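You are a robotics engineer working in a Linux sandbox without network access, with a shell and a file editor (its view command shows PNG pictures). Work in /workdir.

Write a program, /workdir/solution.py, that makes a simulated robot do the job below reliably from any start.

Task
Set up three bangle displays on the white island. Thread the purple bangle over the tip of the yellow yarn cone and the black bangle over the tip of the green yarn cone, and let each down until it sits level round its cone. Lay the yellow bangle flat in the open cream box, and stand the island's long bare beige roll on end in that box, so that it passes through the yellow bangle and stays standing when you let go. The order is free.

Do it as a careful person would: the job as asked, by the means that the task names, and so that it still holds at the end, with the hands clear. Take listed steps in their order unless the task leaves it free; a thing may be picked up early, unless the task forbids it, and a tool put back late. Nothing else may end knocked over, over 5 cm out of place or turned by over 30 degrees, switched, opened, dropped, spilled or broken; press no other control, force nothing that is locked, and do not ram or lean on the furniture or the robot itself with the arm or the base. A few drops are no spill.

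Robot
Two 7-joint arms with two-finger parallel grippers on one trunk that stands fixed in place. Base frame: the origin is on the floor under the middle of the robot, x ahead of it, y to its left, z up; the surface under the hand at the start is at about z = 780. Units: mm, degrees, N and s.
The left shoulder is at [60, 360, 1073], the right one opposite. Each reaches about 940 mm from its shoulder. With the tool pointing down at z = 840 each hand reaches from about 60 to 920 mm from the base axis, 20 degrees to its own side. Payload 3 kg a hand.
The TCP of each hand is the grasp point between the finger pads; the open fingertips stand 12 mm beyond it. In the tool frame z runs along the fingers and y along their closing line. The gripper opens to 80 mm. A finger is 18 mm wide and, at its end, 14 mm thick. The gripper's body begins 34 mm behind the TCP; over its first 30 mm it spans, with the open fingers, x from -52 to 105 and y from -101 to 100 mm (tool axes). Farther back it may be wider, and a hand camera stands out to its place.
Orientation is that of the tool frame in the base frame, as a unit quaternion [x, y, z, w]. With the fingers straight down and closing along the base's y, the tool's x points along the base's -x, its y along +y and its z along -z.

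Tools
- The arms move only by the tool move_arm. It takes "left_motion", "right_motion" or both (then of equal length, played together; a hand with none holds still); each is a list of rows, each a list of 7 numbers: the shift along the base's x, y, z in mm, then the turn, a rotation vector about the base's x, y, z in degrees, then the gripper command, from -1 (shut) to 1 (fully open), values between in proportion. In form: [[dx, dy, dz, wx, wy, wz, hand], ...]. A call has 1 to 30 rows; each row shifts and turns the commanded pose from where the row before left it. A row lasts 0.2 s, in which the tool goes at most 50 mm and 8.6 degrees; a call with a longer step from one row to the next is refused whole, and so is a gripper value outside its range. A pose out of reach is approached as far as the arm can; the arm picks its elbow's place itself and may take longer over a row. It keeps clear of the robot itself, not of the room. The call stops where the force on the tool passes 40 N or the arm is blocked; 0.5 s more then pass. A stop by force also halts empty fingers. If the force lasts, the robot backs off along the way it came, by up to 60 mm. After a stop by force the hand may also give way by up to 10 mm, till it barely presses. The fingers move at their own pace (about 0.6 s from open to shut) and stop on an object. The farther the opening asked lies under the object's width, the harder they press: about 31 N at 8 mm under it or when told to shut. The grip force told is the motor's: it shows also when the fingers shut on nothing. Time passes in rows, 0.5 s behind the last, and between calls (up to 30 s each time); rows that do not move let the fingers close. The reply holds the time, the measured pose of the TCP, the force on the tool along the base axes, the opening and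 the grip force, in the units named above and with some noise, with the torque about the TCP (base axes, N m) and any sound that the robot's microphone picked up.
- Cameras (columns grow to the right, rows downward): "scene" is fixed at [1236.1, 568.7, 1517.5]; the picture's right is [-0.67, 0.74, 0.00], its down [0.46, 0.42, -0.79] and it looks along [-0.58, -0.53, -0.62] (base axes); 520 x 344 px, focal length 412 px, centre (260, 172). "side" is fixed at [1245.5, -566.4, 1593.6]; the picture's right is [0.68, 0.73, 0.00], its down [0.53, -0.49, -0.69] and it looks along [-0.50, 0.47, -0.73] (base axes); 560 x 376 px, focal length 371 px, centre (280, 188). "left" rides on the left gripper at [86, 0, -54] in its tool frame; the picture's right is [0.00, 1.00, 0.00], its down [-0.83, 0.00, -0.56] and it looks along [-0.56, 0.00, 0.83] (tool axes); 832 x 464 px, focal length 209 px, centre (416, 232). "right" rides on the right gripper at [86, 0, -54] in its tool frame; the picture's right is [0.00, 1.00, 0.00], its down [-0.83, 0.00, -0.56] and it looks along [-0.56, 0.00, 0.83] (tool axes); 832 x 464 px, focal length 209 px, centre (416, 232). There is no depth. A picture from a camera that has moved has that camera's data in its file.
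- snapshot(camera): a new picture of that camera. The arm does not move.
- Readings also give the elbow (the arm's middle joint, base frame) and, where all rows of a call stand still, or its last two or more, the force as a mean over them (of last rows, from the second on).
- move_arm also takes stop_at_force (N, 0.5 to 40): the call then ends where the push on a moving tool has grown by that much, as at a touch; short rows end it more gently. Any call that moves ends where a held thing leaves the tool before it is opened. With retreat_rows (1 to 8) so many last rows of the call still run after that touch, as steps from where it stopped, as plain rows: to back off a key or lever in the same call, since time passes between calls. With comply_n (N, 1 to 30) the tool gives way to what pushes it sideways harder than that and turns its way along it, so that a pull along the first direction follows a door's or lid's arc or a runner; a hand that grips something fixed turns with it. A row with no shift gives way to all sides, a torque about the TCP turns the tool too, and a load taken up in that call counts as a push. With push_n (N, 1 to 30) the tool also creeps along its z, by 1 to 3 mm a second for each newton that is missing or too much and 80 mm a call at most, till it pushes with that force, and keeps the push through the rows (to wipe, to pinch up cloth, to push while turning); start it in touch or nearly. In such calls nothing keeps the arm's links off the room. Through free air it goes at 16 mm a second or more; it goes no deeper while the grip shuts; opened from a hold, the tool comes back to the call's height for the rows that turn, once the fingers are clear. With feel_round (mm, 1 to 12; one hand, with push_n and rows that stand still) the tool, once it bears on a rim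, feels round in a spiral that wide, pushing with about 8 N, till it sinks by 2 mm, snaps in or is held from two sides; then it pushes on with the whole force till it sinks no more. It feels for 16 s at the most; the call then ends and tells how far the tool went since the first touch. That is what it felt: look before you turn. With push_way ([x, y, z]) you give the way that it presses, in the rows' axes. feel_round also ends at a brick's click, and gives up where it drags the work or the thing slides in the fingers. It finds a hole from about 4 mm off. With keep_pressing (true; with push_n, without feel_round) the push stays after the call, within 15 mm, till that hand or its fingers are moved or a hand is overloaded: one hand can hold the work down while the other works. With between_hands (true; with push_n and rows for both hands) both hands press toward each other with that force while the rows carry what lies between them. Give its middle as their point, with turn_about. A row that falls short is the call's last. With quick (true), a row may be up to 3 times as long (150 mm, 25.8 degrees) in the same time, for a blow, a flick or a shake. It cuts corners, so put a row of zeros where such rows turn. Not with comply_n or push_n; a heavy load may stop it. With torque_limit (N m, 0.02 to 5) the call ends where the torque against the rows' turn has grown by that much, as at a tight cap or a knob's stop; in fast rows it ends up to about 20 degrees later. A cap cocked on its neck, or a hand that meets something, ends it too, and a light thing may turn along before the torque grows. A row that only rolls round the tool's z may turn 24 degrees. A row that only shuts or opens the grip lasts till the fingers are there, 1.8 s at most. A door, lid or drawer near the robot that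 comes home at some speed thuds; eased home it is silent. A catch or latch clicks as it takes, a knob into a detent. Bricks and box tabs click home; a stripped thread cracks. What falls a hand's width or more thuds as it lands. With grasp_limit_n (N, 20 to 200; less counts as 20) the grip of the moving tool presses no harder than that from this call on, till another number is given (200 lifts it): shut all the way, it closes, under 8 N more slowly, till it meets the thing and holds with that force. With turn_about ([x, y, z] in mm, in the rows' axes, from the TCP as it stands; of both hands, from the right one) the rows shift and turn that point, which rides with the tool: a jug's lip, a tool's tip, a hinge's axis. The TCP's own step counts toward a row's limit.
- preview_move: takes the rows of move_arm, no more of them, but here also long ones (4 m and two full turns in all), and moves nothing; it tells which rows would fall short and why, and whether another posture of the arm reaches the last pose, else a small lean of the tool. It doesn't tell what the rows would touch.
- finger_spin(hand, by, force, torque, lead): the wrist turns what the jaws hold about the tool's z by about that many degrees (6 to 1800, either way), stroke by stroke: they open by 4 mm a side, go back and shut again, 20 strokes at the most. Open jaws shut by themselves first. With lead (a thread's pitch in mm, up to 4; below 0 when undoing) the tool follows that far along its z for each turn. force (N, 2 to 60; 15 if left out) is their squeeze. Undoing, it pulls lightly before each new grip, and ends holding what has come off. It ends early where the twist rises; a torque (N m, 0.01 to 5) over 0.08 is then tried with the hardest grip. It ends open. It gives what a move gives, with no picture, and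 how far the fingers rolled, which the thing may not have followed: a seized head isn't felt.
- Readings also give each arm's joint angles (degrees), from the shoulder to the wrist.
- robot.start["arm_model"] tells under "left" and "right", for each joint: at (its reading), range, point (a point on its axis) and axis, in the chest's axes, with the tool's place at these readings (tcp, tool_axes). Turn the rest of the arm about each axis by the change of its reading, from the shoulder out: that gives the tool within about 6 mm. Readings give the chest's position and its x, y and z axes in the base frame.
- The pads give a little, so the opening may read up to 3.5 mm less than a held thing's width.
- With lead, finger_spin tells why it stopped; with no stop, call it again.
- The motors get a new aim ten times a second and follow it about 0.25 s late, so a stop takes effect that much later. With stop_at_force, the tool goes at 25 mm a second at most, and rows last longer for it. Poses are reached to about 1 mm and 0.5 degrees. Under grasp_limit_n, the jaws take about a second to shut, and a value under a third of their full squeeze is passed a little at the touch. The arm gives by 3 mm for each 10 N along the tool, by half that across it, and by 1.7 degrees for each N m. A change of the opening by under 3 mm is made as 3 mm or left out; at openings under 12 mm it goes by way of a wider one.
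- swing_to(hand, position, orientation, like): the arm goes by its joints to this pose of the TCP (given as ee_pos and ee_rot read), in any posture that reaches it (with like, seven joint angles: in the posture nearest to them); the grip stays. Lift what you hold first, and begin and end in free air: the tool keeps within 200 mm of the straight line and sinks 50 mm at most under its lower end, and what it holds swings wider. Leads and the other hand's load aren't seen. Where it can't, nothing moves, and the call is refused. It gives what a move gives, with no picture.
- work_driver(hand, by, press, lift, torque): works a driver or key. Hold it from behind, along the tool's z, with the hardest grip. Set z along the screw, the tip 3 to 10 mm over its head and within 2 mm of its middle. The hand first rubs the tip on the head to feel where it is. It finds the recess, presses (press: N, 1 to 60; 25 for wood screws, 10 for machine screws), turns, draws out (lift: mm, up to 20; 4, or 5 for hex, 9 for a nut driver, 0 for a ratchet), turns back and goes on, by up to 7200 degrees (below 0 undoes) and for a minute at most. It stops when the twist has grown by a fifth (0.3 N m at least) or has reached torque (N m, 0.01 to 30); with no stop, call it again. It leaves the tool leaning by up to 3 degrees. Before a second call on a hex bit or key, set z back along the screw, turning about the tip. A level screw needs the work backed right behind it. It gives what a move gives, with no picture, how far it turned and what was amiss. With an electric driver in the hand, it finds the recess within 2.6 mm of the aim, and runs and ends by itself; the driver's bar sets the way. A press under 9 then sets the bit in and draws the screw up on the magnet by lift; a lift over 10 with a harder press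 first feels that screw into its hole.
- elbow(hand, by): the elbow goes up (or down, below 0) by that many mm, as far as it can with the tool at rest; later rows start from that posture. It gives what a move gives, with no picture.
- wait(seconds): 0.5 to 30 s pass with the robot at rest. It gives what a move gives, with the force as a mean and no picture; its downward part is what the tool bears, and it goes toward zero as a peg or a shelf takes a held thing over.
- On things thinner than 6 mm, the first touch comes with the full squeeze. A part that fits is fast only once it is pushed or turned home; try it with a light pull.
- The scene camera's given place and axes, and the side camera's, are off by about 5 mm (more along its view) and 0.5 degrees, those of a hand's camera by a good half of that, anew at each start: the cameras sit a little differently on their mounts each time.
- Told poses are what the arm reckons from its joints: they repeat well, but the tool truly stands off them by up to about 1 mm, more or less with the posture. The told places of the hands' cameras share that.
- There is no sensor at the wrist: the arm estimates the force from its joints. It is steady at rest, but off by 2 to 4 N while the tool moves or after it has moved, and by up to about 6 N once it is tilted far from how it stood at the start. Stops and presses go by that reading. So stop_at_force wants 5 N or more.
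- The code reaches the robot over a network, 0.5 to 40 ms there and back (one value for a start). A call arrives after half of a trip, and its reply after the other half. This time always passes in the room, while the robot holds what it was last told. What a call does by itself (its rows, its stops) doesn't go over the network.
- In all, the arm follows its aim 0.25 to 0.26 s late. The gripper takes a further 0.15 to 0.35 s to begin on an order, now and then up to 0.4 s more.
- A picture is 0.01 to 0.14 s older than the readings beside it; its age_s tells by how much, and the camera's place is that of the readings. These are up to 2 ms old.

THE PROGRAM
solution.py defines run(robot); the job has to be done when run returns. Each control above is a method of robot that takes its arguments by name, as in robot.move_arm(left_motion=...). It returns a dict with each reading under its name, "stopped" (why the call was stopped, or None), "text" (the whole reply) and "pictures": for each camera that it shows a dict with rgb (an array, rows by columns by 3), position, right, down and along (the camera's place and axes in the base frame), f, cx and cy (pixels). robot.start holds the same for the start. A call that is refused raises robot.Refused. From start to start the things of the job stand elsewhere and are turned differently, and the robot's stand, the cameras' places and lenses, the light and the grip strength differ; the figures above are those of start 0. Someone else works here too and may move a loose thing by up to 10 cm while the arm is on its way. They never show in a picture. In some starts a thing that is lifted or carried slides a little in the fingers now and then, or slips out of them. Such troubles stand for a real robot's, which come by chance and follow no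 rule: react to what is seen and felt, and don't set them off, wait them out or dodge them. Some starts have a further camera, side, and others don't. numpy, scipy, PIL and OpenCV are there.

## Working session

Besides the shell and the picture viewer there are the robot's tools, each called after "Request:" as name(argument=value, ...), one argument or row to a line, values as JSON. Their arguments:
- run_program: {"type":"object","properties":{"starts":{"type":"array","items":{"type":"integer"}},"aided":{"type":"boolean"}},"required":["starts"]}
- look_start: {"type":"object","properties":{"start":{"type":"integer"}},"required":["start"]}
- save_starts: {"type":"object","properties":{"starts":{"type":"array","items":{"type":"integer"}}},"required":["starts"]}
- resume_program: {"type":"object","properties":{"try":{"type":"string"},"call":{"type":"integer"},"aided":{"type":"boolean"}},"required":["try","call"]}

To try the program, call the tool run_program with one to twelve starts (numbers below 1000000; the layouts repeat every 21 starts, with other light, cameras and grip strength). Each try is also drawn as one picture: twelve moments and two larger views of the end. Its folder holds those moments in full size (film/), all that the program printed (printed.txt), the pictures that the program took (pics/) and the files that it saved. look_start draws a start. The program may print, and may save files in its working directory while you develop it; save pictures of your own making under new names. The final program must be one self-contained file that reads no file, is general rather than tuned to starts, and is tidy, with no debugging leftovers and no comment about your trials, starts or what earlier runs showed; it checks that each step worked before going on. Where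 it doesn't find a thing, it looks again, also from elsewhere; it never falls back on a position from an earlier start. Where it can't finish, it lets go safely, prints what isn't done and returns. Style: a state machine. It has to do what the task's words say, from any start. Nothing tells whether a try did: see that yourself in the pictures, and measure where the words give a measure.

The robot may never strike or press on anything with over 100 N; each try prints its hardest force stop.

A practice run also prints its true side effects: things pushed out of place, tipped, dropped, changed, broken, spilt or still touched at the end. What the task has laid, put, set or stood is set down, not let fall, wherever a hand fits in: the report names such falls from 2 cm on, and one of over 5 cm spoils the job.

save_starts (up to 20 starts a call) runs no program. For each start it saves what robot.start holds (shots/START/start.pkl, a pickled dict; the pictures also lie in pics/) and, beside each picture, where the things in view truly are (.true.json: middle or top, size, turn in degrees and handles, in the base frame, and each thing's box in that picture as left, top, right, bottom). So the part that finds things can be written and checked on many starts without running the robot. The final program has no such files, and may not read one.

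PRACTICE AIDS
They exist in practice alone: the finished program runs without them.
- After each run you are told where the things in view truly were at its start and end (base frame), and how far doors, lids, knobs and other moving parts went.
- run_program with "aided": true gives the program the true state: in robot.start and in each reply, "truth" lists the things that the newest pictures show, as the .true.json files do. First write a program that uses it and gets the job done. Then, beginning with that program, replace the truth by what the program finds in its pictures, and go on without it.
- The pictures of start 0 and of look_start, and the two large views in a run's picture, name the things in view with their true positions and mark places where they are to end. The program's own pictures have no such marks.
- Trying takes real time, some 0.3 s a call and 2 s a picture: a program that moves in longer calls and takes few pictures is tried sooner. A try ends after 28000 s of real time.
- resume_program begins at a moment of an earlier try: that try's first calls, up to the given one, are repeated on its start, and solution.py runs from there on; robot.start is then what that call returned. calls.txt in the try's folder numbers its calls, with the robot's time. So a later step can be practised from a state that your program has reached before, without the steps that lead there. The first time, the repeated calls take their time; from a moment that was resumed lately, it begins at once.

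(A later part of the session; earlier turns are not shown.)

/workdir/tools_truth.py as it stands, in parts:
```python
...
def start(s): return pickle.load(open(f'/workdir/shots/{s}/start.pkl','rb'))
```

Request:
run_program(
  starts=[0],
)

```text
start 0: the program ran to its end; ended at 15 s after 15 calls; force stops 0; side effects: none; picture: runs/003_start0/film.png
truly, at the start (base frame, mm): bangle middle [768.0, 373.0, 788.0], turned -121.0 degrees; yarn cone middle [837.0, 61.0, 847.0], turned -102.0 degrees; bangle middle [821.0, -458.0, 788.0], turned 64.0 degrees; yarn cone middle [778.0, -323.0, 847.0], turned 38.0 degrees; bangle middle [518.0, -50.0, 788.0], turned 95.0 degrees; small gift box middle [804.0, -147.0, 802.0], turned 91.0 degrees; bracelet roll middle [637.0, -35.0, 801.0], turned 107.0 degrees; bangle middle [615.0, -400.0, 788.0], turned -90.0 degrees; snap press lever middle [888.0, -590.0, 1100.0], turned to -0.0 degrees (shut 0.0, open 48.0); leather tab middle [730.0, -570.0, 782.0], turned -84.0 degrees; snap press ram middle [890.0, -590.0, 925.0], slid to -0.0 (shut 0.0, open 40.0); leather tab middle [775.0, -570.0, 782.0], turned -90.0 degrees
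truly, at the end (base frame, mm): bangle middle [768.0, 373.0, 788.0], turned -121.0 degrees; yarn cone middle [837.0, 61.0, 847.0], turned -102.0 degrees; bangle middle [821.0, -458.0, 788.0], turned 64.0 degrees; yarn cone middle [778.0, -323.0, 847.0], turned 38.0 degrees; bangle middle [518.0, -50.0, 788.0], turned 95.0 degrees; small gift box middle [804.0, -147.0, 802.0], turned 91.0 degrees; bracelet roll middle [637.0, -35.0, 801.0], turned 107.0 degrees; bangle middle [615.0, -400.0, 788.0], turned -90.0 degrees
truly, parts that move: snap press lever turns from 0 (shut) to 48 (open) degrees: -0 at the start, -0 to -0 on the way, -0 at the end; snap press ram slides from 0 (shut) to 40 (open) mm: -0 at the start, -0 to -0 on the way, -0 at the end; island shell drawer slides from 0 (shut) to 336 (open) mm: 0 at the start, 0 to 0 on the way, 0 at the end

left_finger_force: 0.0
left_joint angles: [24.5, 7.5, 7.2, 116.9, -1.2, 55.6, -57.7]
left_elbow: [166.9, 300.1, 1376.1]
right_ee_pos: [550.0, -120.3, 1100.0]
right_ee_rot: [-0.624, 0.625, 0.331, 0.332]
right_ft_force: [-2.1, 0.2, 0.9]
right_mean force: [-2.12, 0.24, 0.81]
right_moment: [-0.1, -0.01, -0.4]
right_gripper_width: 80.0
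right_finger_force: 0.1
right_joint angles: [12.8, -4.8, -0.5, 129.1, 65.7, 62.5, -114.5]
right_elbow: [113.8, -348.0, 1395.0]
left joints allow a turn about the tool's z of: [150.0, -180.0]
chest position: [-0.0, 0.1, 1072.9]
chest axes: [[1.0, 0.0, 0.0], [0.0, 1.0, 0.0], [0.0, 0.0, 1.0]]
t: 12.7
left_ee_pos: [550.6, 60.5, 1020.3]
left_ee_rot: [1.0, 0.0, -0.002, -0.001]
left_ft_force: [0.1, 0.6, -1.4]
left_moment: [0.02, -0.06, 0.07]
left_gripper_width: 80.0
left_finger_force: 0.2
left_joint angles: [18.7, 7.8, 13.2, 116.7, -2.1, 56.0, -147.1]
left_elbow: [169.9, 302.9, 1375.1]
right_ee_pos: [550.1, -120.3, 1100.0]
right_ee_rot: [-0.624, 0.625, 0.331, 0.332]
right_ft_force: [-2.0, 0.4, 0.8]
right_moment: [-0.1, 0.0, -0.38]
right_gripper_width: 80.0
right_finger_force: 0.0
right_joint angles: [12.8, -4.8, -0.5, 129.1, 65.7, 62.5, -114.5]
right_elbow: [113.8, -348.0, 1395.0]
left joints allow a turn about the tool's z of: [60.0, -270.0]
chest position: [-0.0, 0.1, 1072.9]
chest axes: [[1.0, 0.0, 0.0], [0.0, 1.0, -0.0001], [0.0, 0.0001, 1.0]]
t: 15.2
left_ee_pos: [549.7, 60.0, 1119.9]
left_ee_rot: [1.0, 0.0, -0.001, -0.001]
left_ft_force: [1.0, -0.8, 0.4]
left_moment: [0.18, -0.1, -0.04]
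left_gripper_width: 80.0
left_finger_force: 0.0
left_joint angles: [18.2, 3.0, 13.6, 107.7, -0.8, 69.6, -147.9]
left_elbow: [146.0, 311.1, 1383.9]
right_ee_pos: [550.1, -120.4, 1100.0]
right_ee_rot: [-0.624, 0.625, 0.331, 0.332]
right_ft_force: [-2.1, 0.2, 0.7]
right_moment: [-0.07, -0.01, -0.4]
right_gripper_width: 80.0
right_finger_force: 0.1
right_joint angles: [12.8, -4.8, -0.5, 129.1, 65.7, 62.5, -114.5]
right_elbow: [113.8, -348.0, 1395.0]
left joints allow a turn about the tool's z of: [60.0, -260.0]
chest position: [-0.0, 0.1, 1072.9]
chest axes: [[1.0, 0.0, 0.0], [0.0, 1.0, 0.0], [0.0, 0.0, 1.0]]
{'stopped': None, 'text': 'left hand would fall short: row 2 (row 2: the arm is stretched; short by 231.0 mm and 0.0 degrees; no clear posture reaches the last pose from here)', 'left hand would fall short': 'row 2 (row 2: the arm is stretched; short by 231.0 mm and 0.0 degrees; no clear posture reaches the last pose from here)', 'pictures': {}}
```

```bash
cd /workdir; ls runs/003_start0 runs/003_start0/*; head -c 3500 runs/003_start0/printed.txt; cat runs/003_start0/calls.txt; grep -n dict_keys runs/003_start0/printed.txt
```

```text
runs/003_start0/calls.txt
runs/003_start0/film.png
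runs/003_start0/log.pkl
runs/003_start0/printed.txt
runs/003_start0/solution.py

runs/003_start0:
calls.txt
film
film.png
log.pkl
pics
printed.txt
solution.py

runs/003_start0/film:
00_0s.png
01_0s.png
02_5s.png
03_5s.png
04_5s.png
05_5s.png
06_13s.png
07_13s.png
08_13s.png
09_13s.png
10_15s.png
11_15s.png

runs/003_start0/pics:
000_left.json
000_left.png
000_right.json
000_right.png
000_scene.json
000_scene.png
000_side.json
000_side.png
003_right.json
003_right.png
004_scene.json
004_scene.png
005_side.json
005_side.png
007_right.json
007_right.png
009_right.json
009_right.png
010_left.json
010_left.png
013_right.json
013_right.png
015_right.json
015_right.png
/workdir/runs/003_start0 ['Refused', 'start']
t: 1.2
left_ee_pos: [550.0, 60.0, 1019.4]
left_ee_rot: [0.003, 1.0, 0.001, 0.001]
left_ft_force: [0.0, 0.1, -0.2]
left_moment: [0.27, -0.04, 0.06]
left_gripper_width: 80.0
left_finger_force: 0.1
left_joint angles: [30.3, 7.5, 1.2, 117.0, -0.4, 55.5, 31.5]
left_elbow: [164.9, 295.9, 1376.1]
right_ee_pos: [592.8, -338.8, 1102.8]
right_ee_rot: [0.0, 1.0, 0.0, 0.0]
right_ft_force: [-0.4, 0.1, 0.8]
right_moment: [0.02, 0.06, 0.02]
right_gripper_width: 80.0
right_finger_force: 0.1
right_joint angles: [2.9, -3.8, -0.6, 118.3, -0.1, 65.5, 2.3]
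right_elbow: [121.0, -358.1, 1394.1]
chest position: [-0.0, -0.0, 1072.9]
chest axes: [[1.0, 0.0, 0.0], [0.0, 1.0, 0.0001], [0.0, -0.0001, 1.0]]
t: 4.7
left_ee_pos: [550.0, 60.5, 1019.6]
left_ee_rot: [0.003, 1.0, 0.0, 0.001]
left_ft_force: [0.1, -0.2, -0.3]
left_moment: [0.18, -0.01, -0.01]
left_gripper_width: 80.0
left_finger_force: 0.0
left_joint angles: [30.3, 7.4, 1.2, 117.0, -0.3, 55.5, 31.4]
left_elbow: [165.0, 297.0, 1376.1]
right_ee_pos: [549.5, -119.6, 1100.0]
right_ee_rot: [-0.624, 0.625, 0.332, 0.331]
right_ft_force: [-2.0, 0.2, 0.8]
right_moment: [-0.11, 0.06, -0.4]
right_gripper_width: 80.0
right_finger_force: 0.0
right_joint angles: [12.8, -4.9, -0.5, 129.2, 65.8, 62.4, -114.5]
right_elbow: [113.8, -348.0, 1395.0]
chest position: [0.1, 0.1, 1072.9]
chest axes: [[1.0, 0.0, -0.0001], [0.0, 1.0, 0.0], [0.0001, 0.0, 1.0]]
dict_keys(['stopped', 'text', 'taken', 'pictures'])
taken
dict_keys(['stopped', 'text', 't', 'left_ee_pos', 'left_ee_rot', 'left_ft_force', 'left_moment', 'left_gripper_width', 'left_finger_force', 'left_joint angles', 'left_elbow', 'right_ee_pos', 'right_ee_rot', 'right_ft_force', 'right_moment', 'right_gripper_width', 'right_finger_force', 'right_joint angles', 'right_elbow', "left joints allow a turn about the tool's z of", 'chest position', 'chest axes', 'pictures']) []
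t: 7.7
left_ee_pos: [550.3, 60.2, 1020.8]
left_ee_rot: [0.707, 0.707, 0.001, 0.001]
left_ft_force: [0.6, 0.8, -1.1]
left_moment: [0.11, 0.03, 0.13]
left_gripper_width: 80.0
left_finger_force: 0.0
left_joint angles: [24.5, 7.5, 7.2, 116.9, -1.2, 55.6, -57.7]
left_elbow: [166.9, 300.1, 1376.1]
right_ee_pos: [550.1, -120.4, 1099.9]
right_ee_rot: [-0.624, 0.625, 0.331, 0.332]
right_ft_force: [-2.0, 0.3, 0.9]
right_moment: [-0.11, -0.02, -0.39]
right_gripper_width: 80.0
right_finger_force: 0.1
right_joint angles: [12.8, -4.8, -0.5, 129.1, 65.7, 62.5, -114.5]
right_elbow: [113.8, -348.0, 1395.0]
left joints allow a turn about the tool's z of: [150.0, -180.0]
chest position: [-0.0, 0.1, 1072.9]
chest axes: [[1.0, 0.0, -0.0001], [0.0, 1.0, 0.0], [0.0001, 0.0, 1.0]]
t: 9.7
left_ee_pos: [550.3, 60.2, 1020.3]
left_ee_rot: [0.708, 0.707, 0.001, 0.001]
left_ft_force: [-0.3, -1.0, 0.0]
left_mean force: [-0.13, -0.84, -0.07]
left_moment: [0.23, -0.02, 0.11]
left_gripper_width: 8.0
left_finger_force: 0.0
left_joint angles: [24.5, 7.5, 7.2, 116.9, -1.2, 55.6, -57.7]
left_elbow: [166.9, 300.1, 1376.1]
right_ee_pos: [550.0, -120.3, 1100.0]
right_ee_rot: [-0.624, 0.625, 0.331, 0.332]
right_ft_force: [-2.1, 0.2, 0.9]
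right_mean force: [-2.12, 0.24, 0.81]
right_moment: [-0.1, -0.01, -0.4]
right_gripper_width: 80.0
right_finger_force: 0.1
right_joint angles: [12.8, -4.8, -0.5, 129.1, 65.7, 62.5, -114.5]
right_elbow: [113.8, -348.0, 1395.0]
left joints allow a turn about the tool's z of: [150.0, -180.0]
chest position: [-0.0, 0.1, 1072.9]
chest axes: [[1.0, 0.0, 0.0], [0.0, 1.0, 0.0], [1 1.2 s swing_to
2 4.7 s swing_to
3 4.7 s snapshot
4 4.7 s snapshot
5 4.8 s snapshot
6 7.7 s move_arm
7 7.7 s snapshot
8 9.7 s move_arm
9 9.7 s snapshot
10 9.7 s snapshot
11 12.7 s move_arm
12 12.7 s snapshot
13 15.2 s move_arm
14 15.2 s snapshot
15 15.3 s preview_move
40:dict_keys(['stopped', 'text', 'taken', 'pictures'])
42:dict_keys(['stopped', 'text', 't', 'left_ee_pos', 'left_ee_rot', 'left_ft_force', 'left_moment', 'left_gripper_width', 'left_finger_force', 'left_joint angles', 'left_elbow', 'right_ee_pos', 'right_ee_rot', 'right_ft_force', 'right_moment', 'right_gripper_width', 'right_finger_force', 'right_joint angles', 'right_elbow', "left joints allow a turn about the tool's z of", 'chest position', 'chest axes', 'pictures']) []
```

```bash
cd /workdir; cat > /tmp/a.py <<'E'
import pickle,numpy as np,cv2
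log=pickle.load(open('runs/003_start0/log.pkl','rb'))
R=[l['pictures']['right'] for l in log if 'right' in l['pictures']]
def proj(c,P):
    d=P-c['position']; z=d@c['along']
    return np.stack([c['cx']+c['f']*(d@c['right'])/z,c['cy']+c['f']*(d@c['down'])/z],-1)
out=[]
for c,z0 in zip([R[0],R[1],R[2],R[3]],[1020]*4):
    S=3
    xs=np.arange(-150,150,1/S); zs=np.arange(260,-40,-1/S)
    X,Z=np.meshgrid(xs,zs)
    P=np.stack([550+X,60+0*X,z0+Z],-1)
    uv=proj(c,P).astype(np.float32)
    im=cv2.remap(c['rgb'],uv[...,0]-.5,uv[...,1]-.5,cv2.INTER_CUBIC)
    im=im.copy()
    for v in range(-140,150,20):
        cv2.line(im,(int((v+150)*S),890),(int((v+150)*S),900),(255,0,0),1); cv2.putText(im,str(v),(int((v+150)*S)-10,885),0,.4,(255,0,0))
    for v in range(-20,260,20):
        cv2.line(im,(0,int((260-v)*S)),(15,int((260-v)*S)),(255,0,0),1); cv2.putText(im,str(v),(18,int((260-v)*S)+4),0,.4,(255,0,0))
    cv2.drawMarker(im,(450,780),(255,0,0))
    out.append(im)
cv2.imwrite('v/grip.png',np.vstack([np.hstack(out[:2]),np.hstack(out[2:])])[:,:,::-1])
E
python3 /tmp/a.py
```

```text
(no output)
```

View /workdir/v/grip.png

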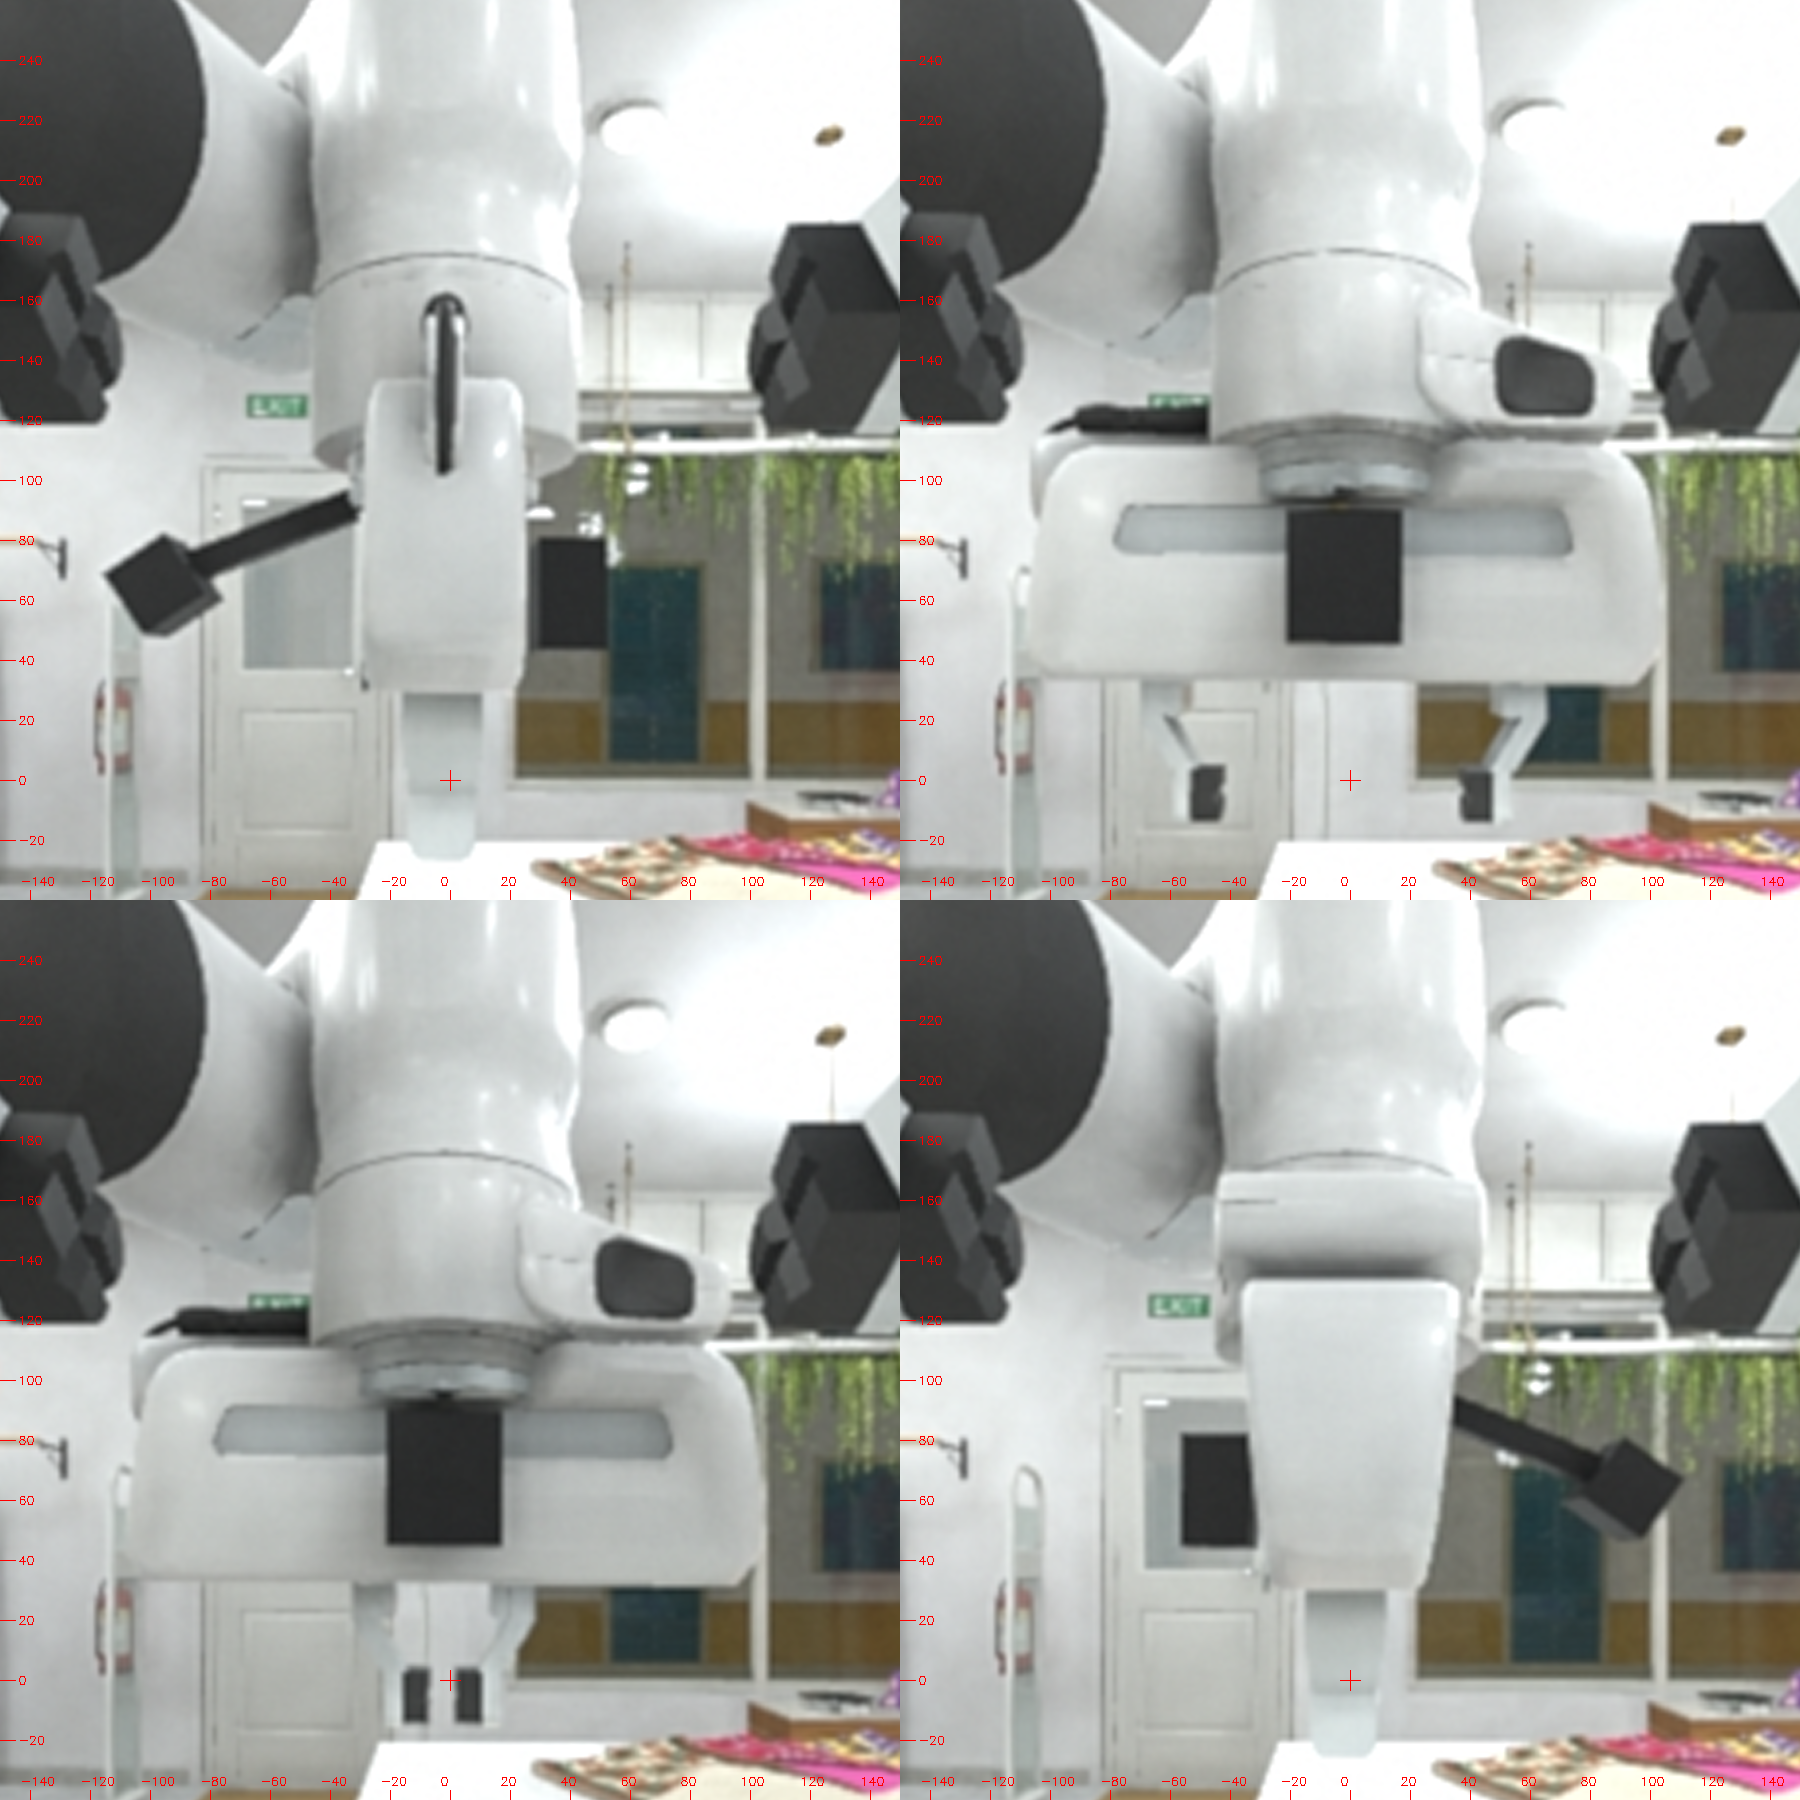

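```bash
cd /workdir; mkdir -p dev; cat > dev/kin0.py <<'E'
import numpy as np, pickle, time
from scipy.spatial.transform import Rotation as Rot
def unit(v):
    v=np.asarray(v,float); return v/np.linalg.norm(v,axis=-1,keepdims=True)
def tool_frame(yaw,tilt,flip=False):
    y,t=np.radians([yaw,tilt])
    z=np.array([np.sin(t)*np.cos(y),np.sin(t)*np.sin(y),-np.cos(t)])
    x=np.array([np.cos(t)*np.cos(y),np.cos(t)*np.sin(y),np.sin(t)])*(-1 if flip else 1)
    return np.column_stack([x,np.cross(z,x),z])
class Kin:
    def __init__(s,m,chest):
        s.q0=np.radians(m['at']); s.lim=np.radians(m['range']); s.pt=np.array(m['point'])+chest; s.ax=unit(m['axis'])
        s.tcp=np.array(m['tcp'])+chest; s.R0=Rot.from_matrix(np.array(m['tool_axes']).T).as_matrix()
        s.K=np.array([np.cross(np.eye(3),a) for a in s.ax]); s.K2=s.K@s.K
    def fk(s,q):
        q=np.atleast_2d(q); n=len(q); R=np.broadcast_to(np.eye(3),(n,3,3)); t=np.zeros((n,3))
        P=np.empty((n,7,3)); A=np.empty((n,7,3)); d=q-s.q0
        for j in range(7):
            P[:,j]=R@s.pt[j]+t; A[:,j]=R@s.ax[j]
            Rj=np.eye(3)+np.sin(d[:,j])[:,None,None]*s.K[j]+(1-np.cos(d[:,j]))[:,None,None]*s.K2[j]
            R=R@Rj; t=P[:,j]-R@s.pt[j]
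        return R@s.tcp+t,R@s.R0,P,A
    def ik(s,p,R,q,iters=60,margin=5):
        q=np.array(np.atleast_2d(q),float); lo=s.lim[:,0]+np.radians(margin); hi=s.lim[:,1]-np.radians(margin)
        mid=(lo+hi)/2; half=(hi-lo)/2
        for it in range(iters):
            pp,RR,P,A=s.fk(q)
            e=np.concatenate([p-pp,200*Rot.from_matrix(R@RR.transpose(0,2,1)).as_rotvec()],1)
            J=np.concatenate([np.cross(A,pp[:,None]-P),200*A],2).transpose(0,2,1)
            Ji=J.transpose(0,2,1)@np.linalg.inv(J@J.transpose(0,2,1)+100*np.eye(6))
            g=-0.3*((q-mid)/half)**5*(it<iters-10)
            dq=(Ji@(e-(J@g[...,None])[...,0])[...,None])[...,0]+g
            dq*=np.minimum(1,0.4/np.abs(dq).max(1,keepdims=True).clip(1e-9))
            q=np.clip(q+dq,lo,hi)
        return q,np.linalg.norm(e,axis=1)
class Hand:
    def __init__(s,robot,name):
        s.robot=robot; s.n=name; s.r=robot.start; s.g=1.0
        s.kin=Kin(robot.start['arm_model'][name],np.array(robot.start['chest position'])) if 'arm_model' in robot.start else None
    @property
    def p(s): return np.array(s.r[s.n+'_ee_pos'])
    @property
    def R(s): return Rot.from_quat(s.r[s.n+'_ee_rot']).as_matrix()
    @property
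    def q(s): return np.radians(s.r[s.n+'_joint angles'])
    def show(s,tag):
        r=s.r;n=s.n;print(tag,r['t'],r[n+'_ee_pos'],'F',r[n+'_ft_force'],'w',r[n+'_gripper_width'],r[n+'_finger_force'],r[n+'_joint angles'],r['stopped'],[ (k,v) for k,v in r.items() if 'sound' in k])
    def swing(s,p,R):
        rng=np.random.default_rng(0); seeds=np.tile(s.q,(40,1)); seeds[1:,4:]=rng.uniform(s.kin.lim[4:,0],s.kin.lim[4:,1],(39,3))
        q,e=s.kin.ik(np.array(p,float),R,seeds)
        c=np.abs(q-s.q)[:,:4].sum(1)+0.2*np.abs(q-s.q)[:,4:].sum(1)+100*(e>1); q=q[c.argmin()]
        s.r=s.robot.swing_to(hand=s.n,position=list(map(float,p)),orientation=Rot.from_matrix(R).as_quat().tolist(),like=np.degrees(q).tolist())
        s.show('swing')
    def move(s,p,R=None,step=15,tag='move',**kw):
        R=s.R if R is None else R
        d=np.array(p,float)-s.p; w=np.degrees(Rot.from_matrix(R@s.R.T).as_rotvec())
        n=int(min(30,max(1,np.ceil(np.linalg.norm(d)/step),np.ceil(np.linalg.norm(w)/5))))
        s.r=s.robot.move_arm(**{s.n+'_motion':[[*(d/n),*(w/n),s.g]]*n},**kw); s.show(tag)
    def grip(s,w,**kw):
        s.g=w/40-1
        s.r=s.robot.move_arm(**{s.n+'_motion':[[0,0,0,0,0,0,s.g]]*5},**kw); s.show('grip')
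E
cat dev/kin0.py > solution.py; cat >> solution.py <<'E'
def run(robot):
    L=Hand(robot,'left'); Rh=Hand(robot,'right')
    def snap(c,tag=''):
        r=robot.snapshot(camera=c); print('snap',c,tag,[(t['name'],t['centre'],t.get('tilt')) for t in r.get('truth',[]) if t['name'] in('bangle','yarn cone') and t['centre'][1]>0])
    ring=np.array([768,373,788.]); cone=np.array([837,61,780.])
    th=50; R=tool_frame(0,th); F=15
    L.swing(ring+[-F,0,150],R); snap('left')
    L.move(ring+[-F-25,0,40],R); snap('left')
    L.move(ring+[-F-25,0,8.5],R,step=6,stop_at_force=6); snap('left')
    L.move(ring+[-F,0,8.5],R,step=5); snap('left')
    L.grip(0); snap('left')
    L.move(ring+[-F,0,60],R,step=8); snap('left'); 
    L.move(ring+[-F,0,175],R); snap('left')
    yaw=-20; R=tool_frame(yaw,th); f=np.array([np.cos(np.radians(yaw)),np.sin(np.radians(yaw)),0])
    Rh.swing([740,-150,930],tool_frame(70,75,True))
    L.move(cone-F*f+[0,0,180],R); snap('left'); snap('right')
    L.move(cone-F*f+[0,0,130],R); snap('left'); snap('right')
    for z in (100,85,75,65,55):
        L.move(cone-F*f+[0,0,z],R,step=4,stop_at_force=5); snap('left'); snap('right')
        if L.r['stopped']: break
    L.grip(80); snap('left'); snap('right')
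    L.move(L.p-40*f,R,step=5); snap('left'); snap('right')
    L.move(L.p+[0,0,100],R); snap('left')
E
```

```text
(no output)
```

Request:
run_program(
  starts=[0],
  aided=true,
)

```text
start 0: the program ran to its end; ended at 33 s after 32 calls; force stops 0; side effects: none; picture: runs/004_start0/film.png
truly, at the start (base frame, mm): bangle middle [768.0, 373.0, 788.0], turned -121.0 degrees; yarn cone middle [837.0, 61.0, 847.0], turned -102.0 degrees; bangle middle [821.0, -458.0, 788.0], turned 64.0 degrees; yarn cone middle [778.0, -323.0, 847.0], turned 38.0 degrees; bangle middle [518.0, -50.0, 788.0], turned 95.0 degrees; small gift box middle [804.0, -147.0, 802.0], turned 91.0 degrees; bracelet roll middle [637.0, -35.0, 801.0], turned 107.0 degrees; bangle middle [615.0, -400.0, 788.0], turned -90.0 degrees; snap press lever middle [888.0, -590.0, 1100.0], turned to -0.0 degrees (shut 0.0, open 48.0); leather tab middle [730.0, -570.0, 782.0], turned -84.0 degrees; snap press ram middle [890.0, -590.0, 925.0], slid to -0.0 (shut 0.0, open 40.0); leather tab middle [775.0, -570.0, 782.0], turned -90.0 degrees
truly, at the end (base frame, mm): bangle middle [768.0, 373.0, 788.0], turned -121.0 degrees; yarn cone middle [837.0, 61.0, 847.0], turned -102.0 degrees; bangle middle [821.0, -458.0, 788.0], turned 64.0 degrees; yarn cone middle [778.0, -323.0, 847.0], turned 38.0 degrees; bangle middle [518.0, -50.0, 788.0], turned 95.0 degrees; small gift box middle [804.0, -147.0, 802.0], turned 91.0 degrees; bracelet roll middle [637.0, -35.0, 801.0], turned 107.0 degrees; earring holder middle [948.0, -210.0, 800.0], turned -100.0 degrees; sunglasses middle [995.0, -48.0, 804.0], turned -78.0 degrees; bangle middle [615.0, -400.0, 788.0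], turned -90.0 degrees; hat stretcher crank middle [977.0, -345.0, 812.0], turned to 0.0 degrees (shut 0.0, open 360.0); bead bracelet middle [1068.0, 76.0, 784.0], turned -50.0 degrees; sorting dish middle [1090.0, 280.0, 792.0], turned -90.0 degrees; leather tab middle [730.0, -570.0, 782.0], turned -84.0 degrees; leather tab middle [775.0, -570.0, 782.0], turned -90.0 degrees
truly, parts that move: snap press lever turns from 0 (shut) to 48 (open) degrees: -0 at the start, -0 to -0 on the way, -0 at the end; snap press ram slides from 0 (shut) to 40 (open) mm: -0 at the start, -0 to -0 on the way, -0 at the end; island bracelet drawer slides from 0 (shut) to 336 (open) mm: 0 at the start, 0 to 0 on the way, 0 at the end; island shell drawer slides from 0 (shut) to 336 (open) mm: 0 at the start, 0 to 0 on the way, 0 at the end; hat stretcher crank turns from 0 (shut) to 360 (open) degrees: 0 at the start, 0 to 0 on the way, 0 at the end; island ribbon drawer slides from 0 (shut) to 336 (open) mm: 0 at the start, 0 to 0 on the way, 0 at the end
42.3, 2.2, 120.9, -0.6, -32.7, -182.0] None []
snap left  [('bangle', [768.0, 373.0, 788.0], 0), ('yarn cone', [837.0, 61.0, 847.0], 0)]
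move 12.7 [752.8, 372.4, 847.9] F [-0.8, 1.4, 1.0] w 0.0 24.2 [-3.4, 42.6, 2.2, 118.3, -1.0, -30.8, -181.3] None []
snap left  [('bangle', [768.0, 373.0, 788.0], 0), ('yarn cone', [837.0, 61.0, 847.0], 0)]
move 14.8 [753.0, 373.2, 962.6] F [0.4, 0.8, 0.8] w 0.0 23.7 [-3.1, 26.4, 1.2, 123.5, -3.7, -19.7, -178.2] None []
snap left  [('bangle', [768.0, 373.0, 788.0], 0), ('yarn cone', [837.0, 61.0, 847.0], 0)]
swing 18.9 [739.9, -149.8, 930.2] F [-2.9, -0.2, 1.8] w 80.0 0.1 [1.4, 35.6, 5.4, 103.4, 97.7, 59.4, -138.2] None []
move 23.6 [822.0, 66.7, 960.4] F [0.3, 1.5, 1.4] w 0.0 24.6 [23.9, 43.3, -2.6, 93.1, 5.1, -6.5, -182.4] None []
snap left  [('bangle', [768.0, 373.0, 788.0], 0), ('yarn cone', [837.0, 61.0, 847.0], 0)]
snap right  [('bangle', [768.0, 373.0, 788.0], 0), ('yarn cone', [837.0, 61.0, 847.0], 0)]
move 25.0 [824.7, 65.3, 930.0] F [-0.2, 2.0, 29.0] w 0.0 24.2 [23.2, 47.8, -2.0, 91.4, 3.5, -11.1, -181.1] None []
snap left  [('bangle', [768.0, 373.0, 788.0], 0), ('yarn cone', [837.0, 61.0, 847.0], 0)]
snap right  [('bangle', [768.0, 373.0, 788.0], 0), ('yarn cone', [837.0, 61.0, 847.0], 0)]
move 26.2 [826.2, 65.5, 930.2] F [-0.4, 0.5, 4.4] w 0.0 24.1 [23.2, 47.9, -2.2, 91.2, 2.6, -11.1, -180.1] stopped in row 3 (left hand): the force on the tool changed by as much as was asked; the commanded pose now lies on the row's line, as far along as the tool got []
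snap left  [('bangle', [768.0, 373.0, 788.0], 0), ('yarn cone', [837.0, 61.0, 847.0], 0)]
snap right  [('bangle', [768.0, 373.0, 788.0], 0), ('yarn cone', [837.0, 61.0, 847.0], 0)]
grip 28.6 [825.7, 65.1, 929.2] F [-0.5, 1.6, 1.5] w 80.0 0.0 [23.7, 47.8, -2.7, 91.3, 2.7, -10.8, -179.9] None []
snap left  [('bangle', [768.0, 373.0, 788.0], 0), ('yarn cone', [837.0, 61.0, 847.0], 0)]
snap right  [('bangle', [768.0, 373.0, 788.0], 0), ('yarn cone', [837.0, 61.0, 847.0], 0)]
move 30.8 [787.6, 79.0, 928.9] F [0.6, 1.2, 0.8] w 80.0 0.1 [23.1, 41.5, -1.9, 102.2, 1.4, -13.7, -179.0] None []
snap left  [('bangle', [768.0, 373.0, 788.0], 0), ('yarn cone', [837.0, 61.0, 847.0], 0)]
snap right  [('bangle', [768.0, 373.0, 788.0], 0), ('yarn cone', [837.0, 61.0, 847.0], 0)]
move 32.8 [788.0, 78.6, 1028.8] F [0.1, 0.9, 0.0] w 80.0 0.1 [22.1, 30.7, -1.3, 103.4, -1.7, -4.1, -177.3] None []
snap left  [('bangle', [768.0, 373.0, 788.0], 0), ('yarn cone', [837.0, 61.0, 847.0], 0)]
```

```bash
cd /workdir; grep -v ^snap runs/004_start0/printed.txt | head -8 | cut -c1-400; cat > dev/sheet.py <<'E'
import sys,glob,cv2,numpy as np
def sheet(files,out,cols=3,crop=None,scale=1):
    ims=[]
    for f in files:
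        im=cv2.imread(f)
        if crop and im.shape[1]==832: im=im[crop[1]:crop[3],crop[0]:crop[2]]
        im=cv2.resize(im,None,fx=scale,fy=scale,interpolation=cv2.INTER_CUBIC if scale>1 else cv2.INTER_AREA)
        cv2.putText(im,f.split('/')[-1],(3,14),0,.5,(0,0,255),1); ims.append(im)
    h=max(i.shape[0] for i in ims);w=max(i.shape[1] for i in ims)
    ims=[np.pad(i,((0,h-i.shape[0]),(0,w-i.shape[1]),(0,0))) for i in ims]
    while len(ims)%cols: ims.append(0*ims[0])
    cv2.imwrite(out,np.vstack([np.hstack(ims[i:i+cols]) for i in range(0,len(ims),cols)]))
if __name__=='__main__':
    run=glob.glob(f'/workdir/runs/{sys.argv[1]}_*')[0]
    files=[]
    for n in sys.argv[2].split(','): files+=glob.glob(f'{run}/pics/{int(n):03d}_*.png')
    sheet(files,'/workdir/v/sheet.png',int(sys.argv[3]) if len(sys.argv)>3 else 3,eval(sys.argv[4]) if len(sys.argv)>4 else None,float(sys.argv[5]) if len(sys.argv)>5 else 1)
E
ls runs/004_start0/pics/*.png | xargs -n1 basename | tr '\n' ' '; python3 dev/sheet.py 004 2,4,6,8,10,17 3 '(216,60,616,400)'
```

```text
swing 4.8 [752.9, 373.2, 938.0] F [0.6, 0.2, 1.4] w 80.0 0.1 [12.8, 31.6, -21.5, 120.5, -29.8, -23.9, -147.5] None []
move 7.0 [734.5, 373.2, 852.9] F [-0.7, 0.4, 2.7] w 80.0 0.1 [-4.9, 40.4, 4.2, 122.6, 1.1, -33.1, -184.2] None []
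move 8.0 [734.5, 373.1, 849.9] F [0.5, 2.1, 1.2] w 80.0 0.0 [-1.3, 40.6, -0.7, 122.3, -3.4, -32.8, -177.9] None []
move 9.2 [738.5, 373.6, 839.6] F [-1.8, 1.0, 1.8] w 80.0 0.0 [-3.8, 42.6, 2.5, 120.8, -0.8, -33.1, -181.8] None []
grip 11.5 [738.2, 373.5, 840.3] F [0.2, 1.0, 1.9] w 0.0 24.1 [-3.4, 42.3, 2.2, 120.9, -0.6, -32.7, -182.0] None []
move 12.7 [752.8, 372.4, 847.9] F [-0.8, 1.4, 1.0] w 0.0 24.2 [-3.4, 42.6, 2.2, 118.3, -1.0, -30.8, -181.3] None []
move 14.8 [753.0, 373.2, 962.6] F [0.4, 0.8, 0.8] w 0.0 23.7 [-3.1, 26.4, 1.2, 123.5, -3.7, -19.7, -178.2] None []
swing 18.9 [739.9, -149.8, 930.2] F [-2.9, -0.2, 1.8] w 80.0 0.1 [1.4, 35.6, 5.4, 103.4, 97.7, 59.4, -138.2] None []
000_left.png 000_right.png 000_scene.png 000_side.png 002_left.png 005_left.png 007_left.png 009_left.png 011_left.png 014_left.png 016_left.png 020_left.png 021_right.png 024_left.png 025_right.png 027_left.png 028_right.png 030_left.png 031_right.png 034_left.png 035_right.png 037_left.png 
```

View /workdir/v/sheet.png

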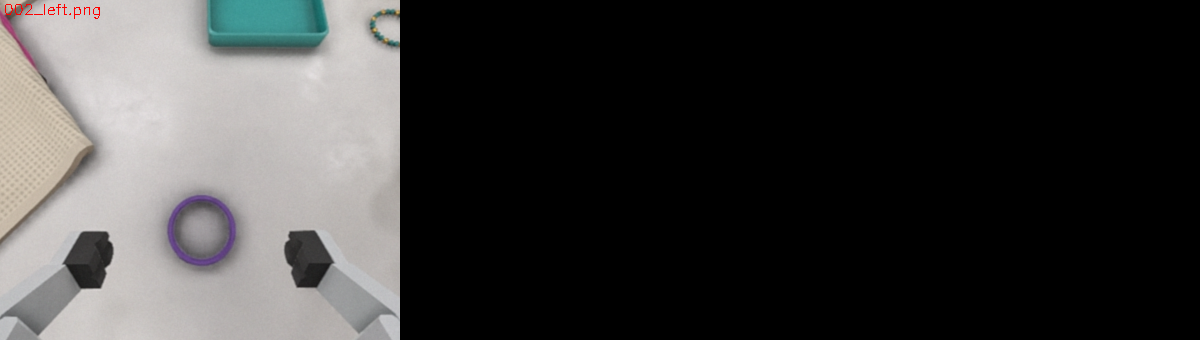

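```bash
cd /workdir; python3 - <<'E'
import cv2,numpy as np
a=cv2.imread('runs/004_start0/pics/002_left.png')[270:370,260:570]
b=cv2.imread('runs/003_start0/pics/010_left.png')[270:370,260:570]
g=lambda i:(255*(cv2.resize(i,None,fx=5,fy=5,interpolation=cv2.INTER_CUBIC)/255.)**0.6).astype(np.uint8)
cv2.imwrite('v/pads.png',np.vstack([g(a),g(b)]))
E
python3 dev/sheet.py 004 7,9,21,25 2 '(166,0,666,400)' 1.5
```

```text
(no output)
```

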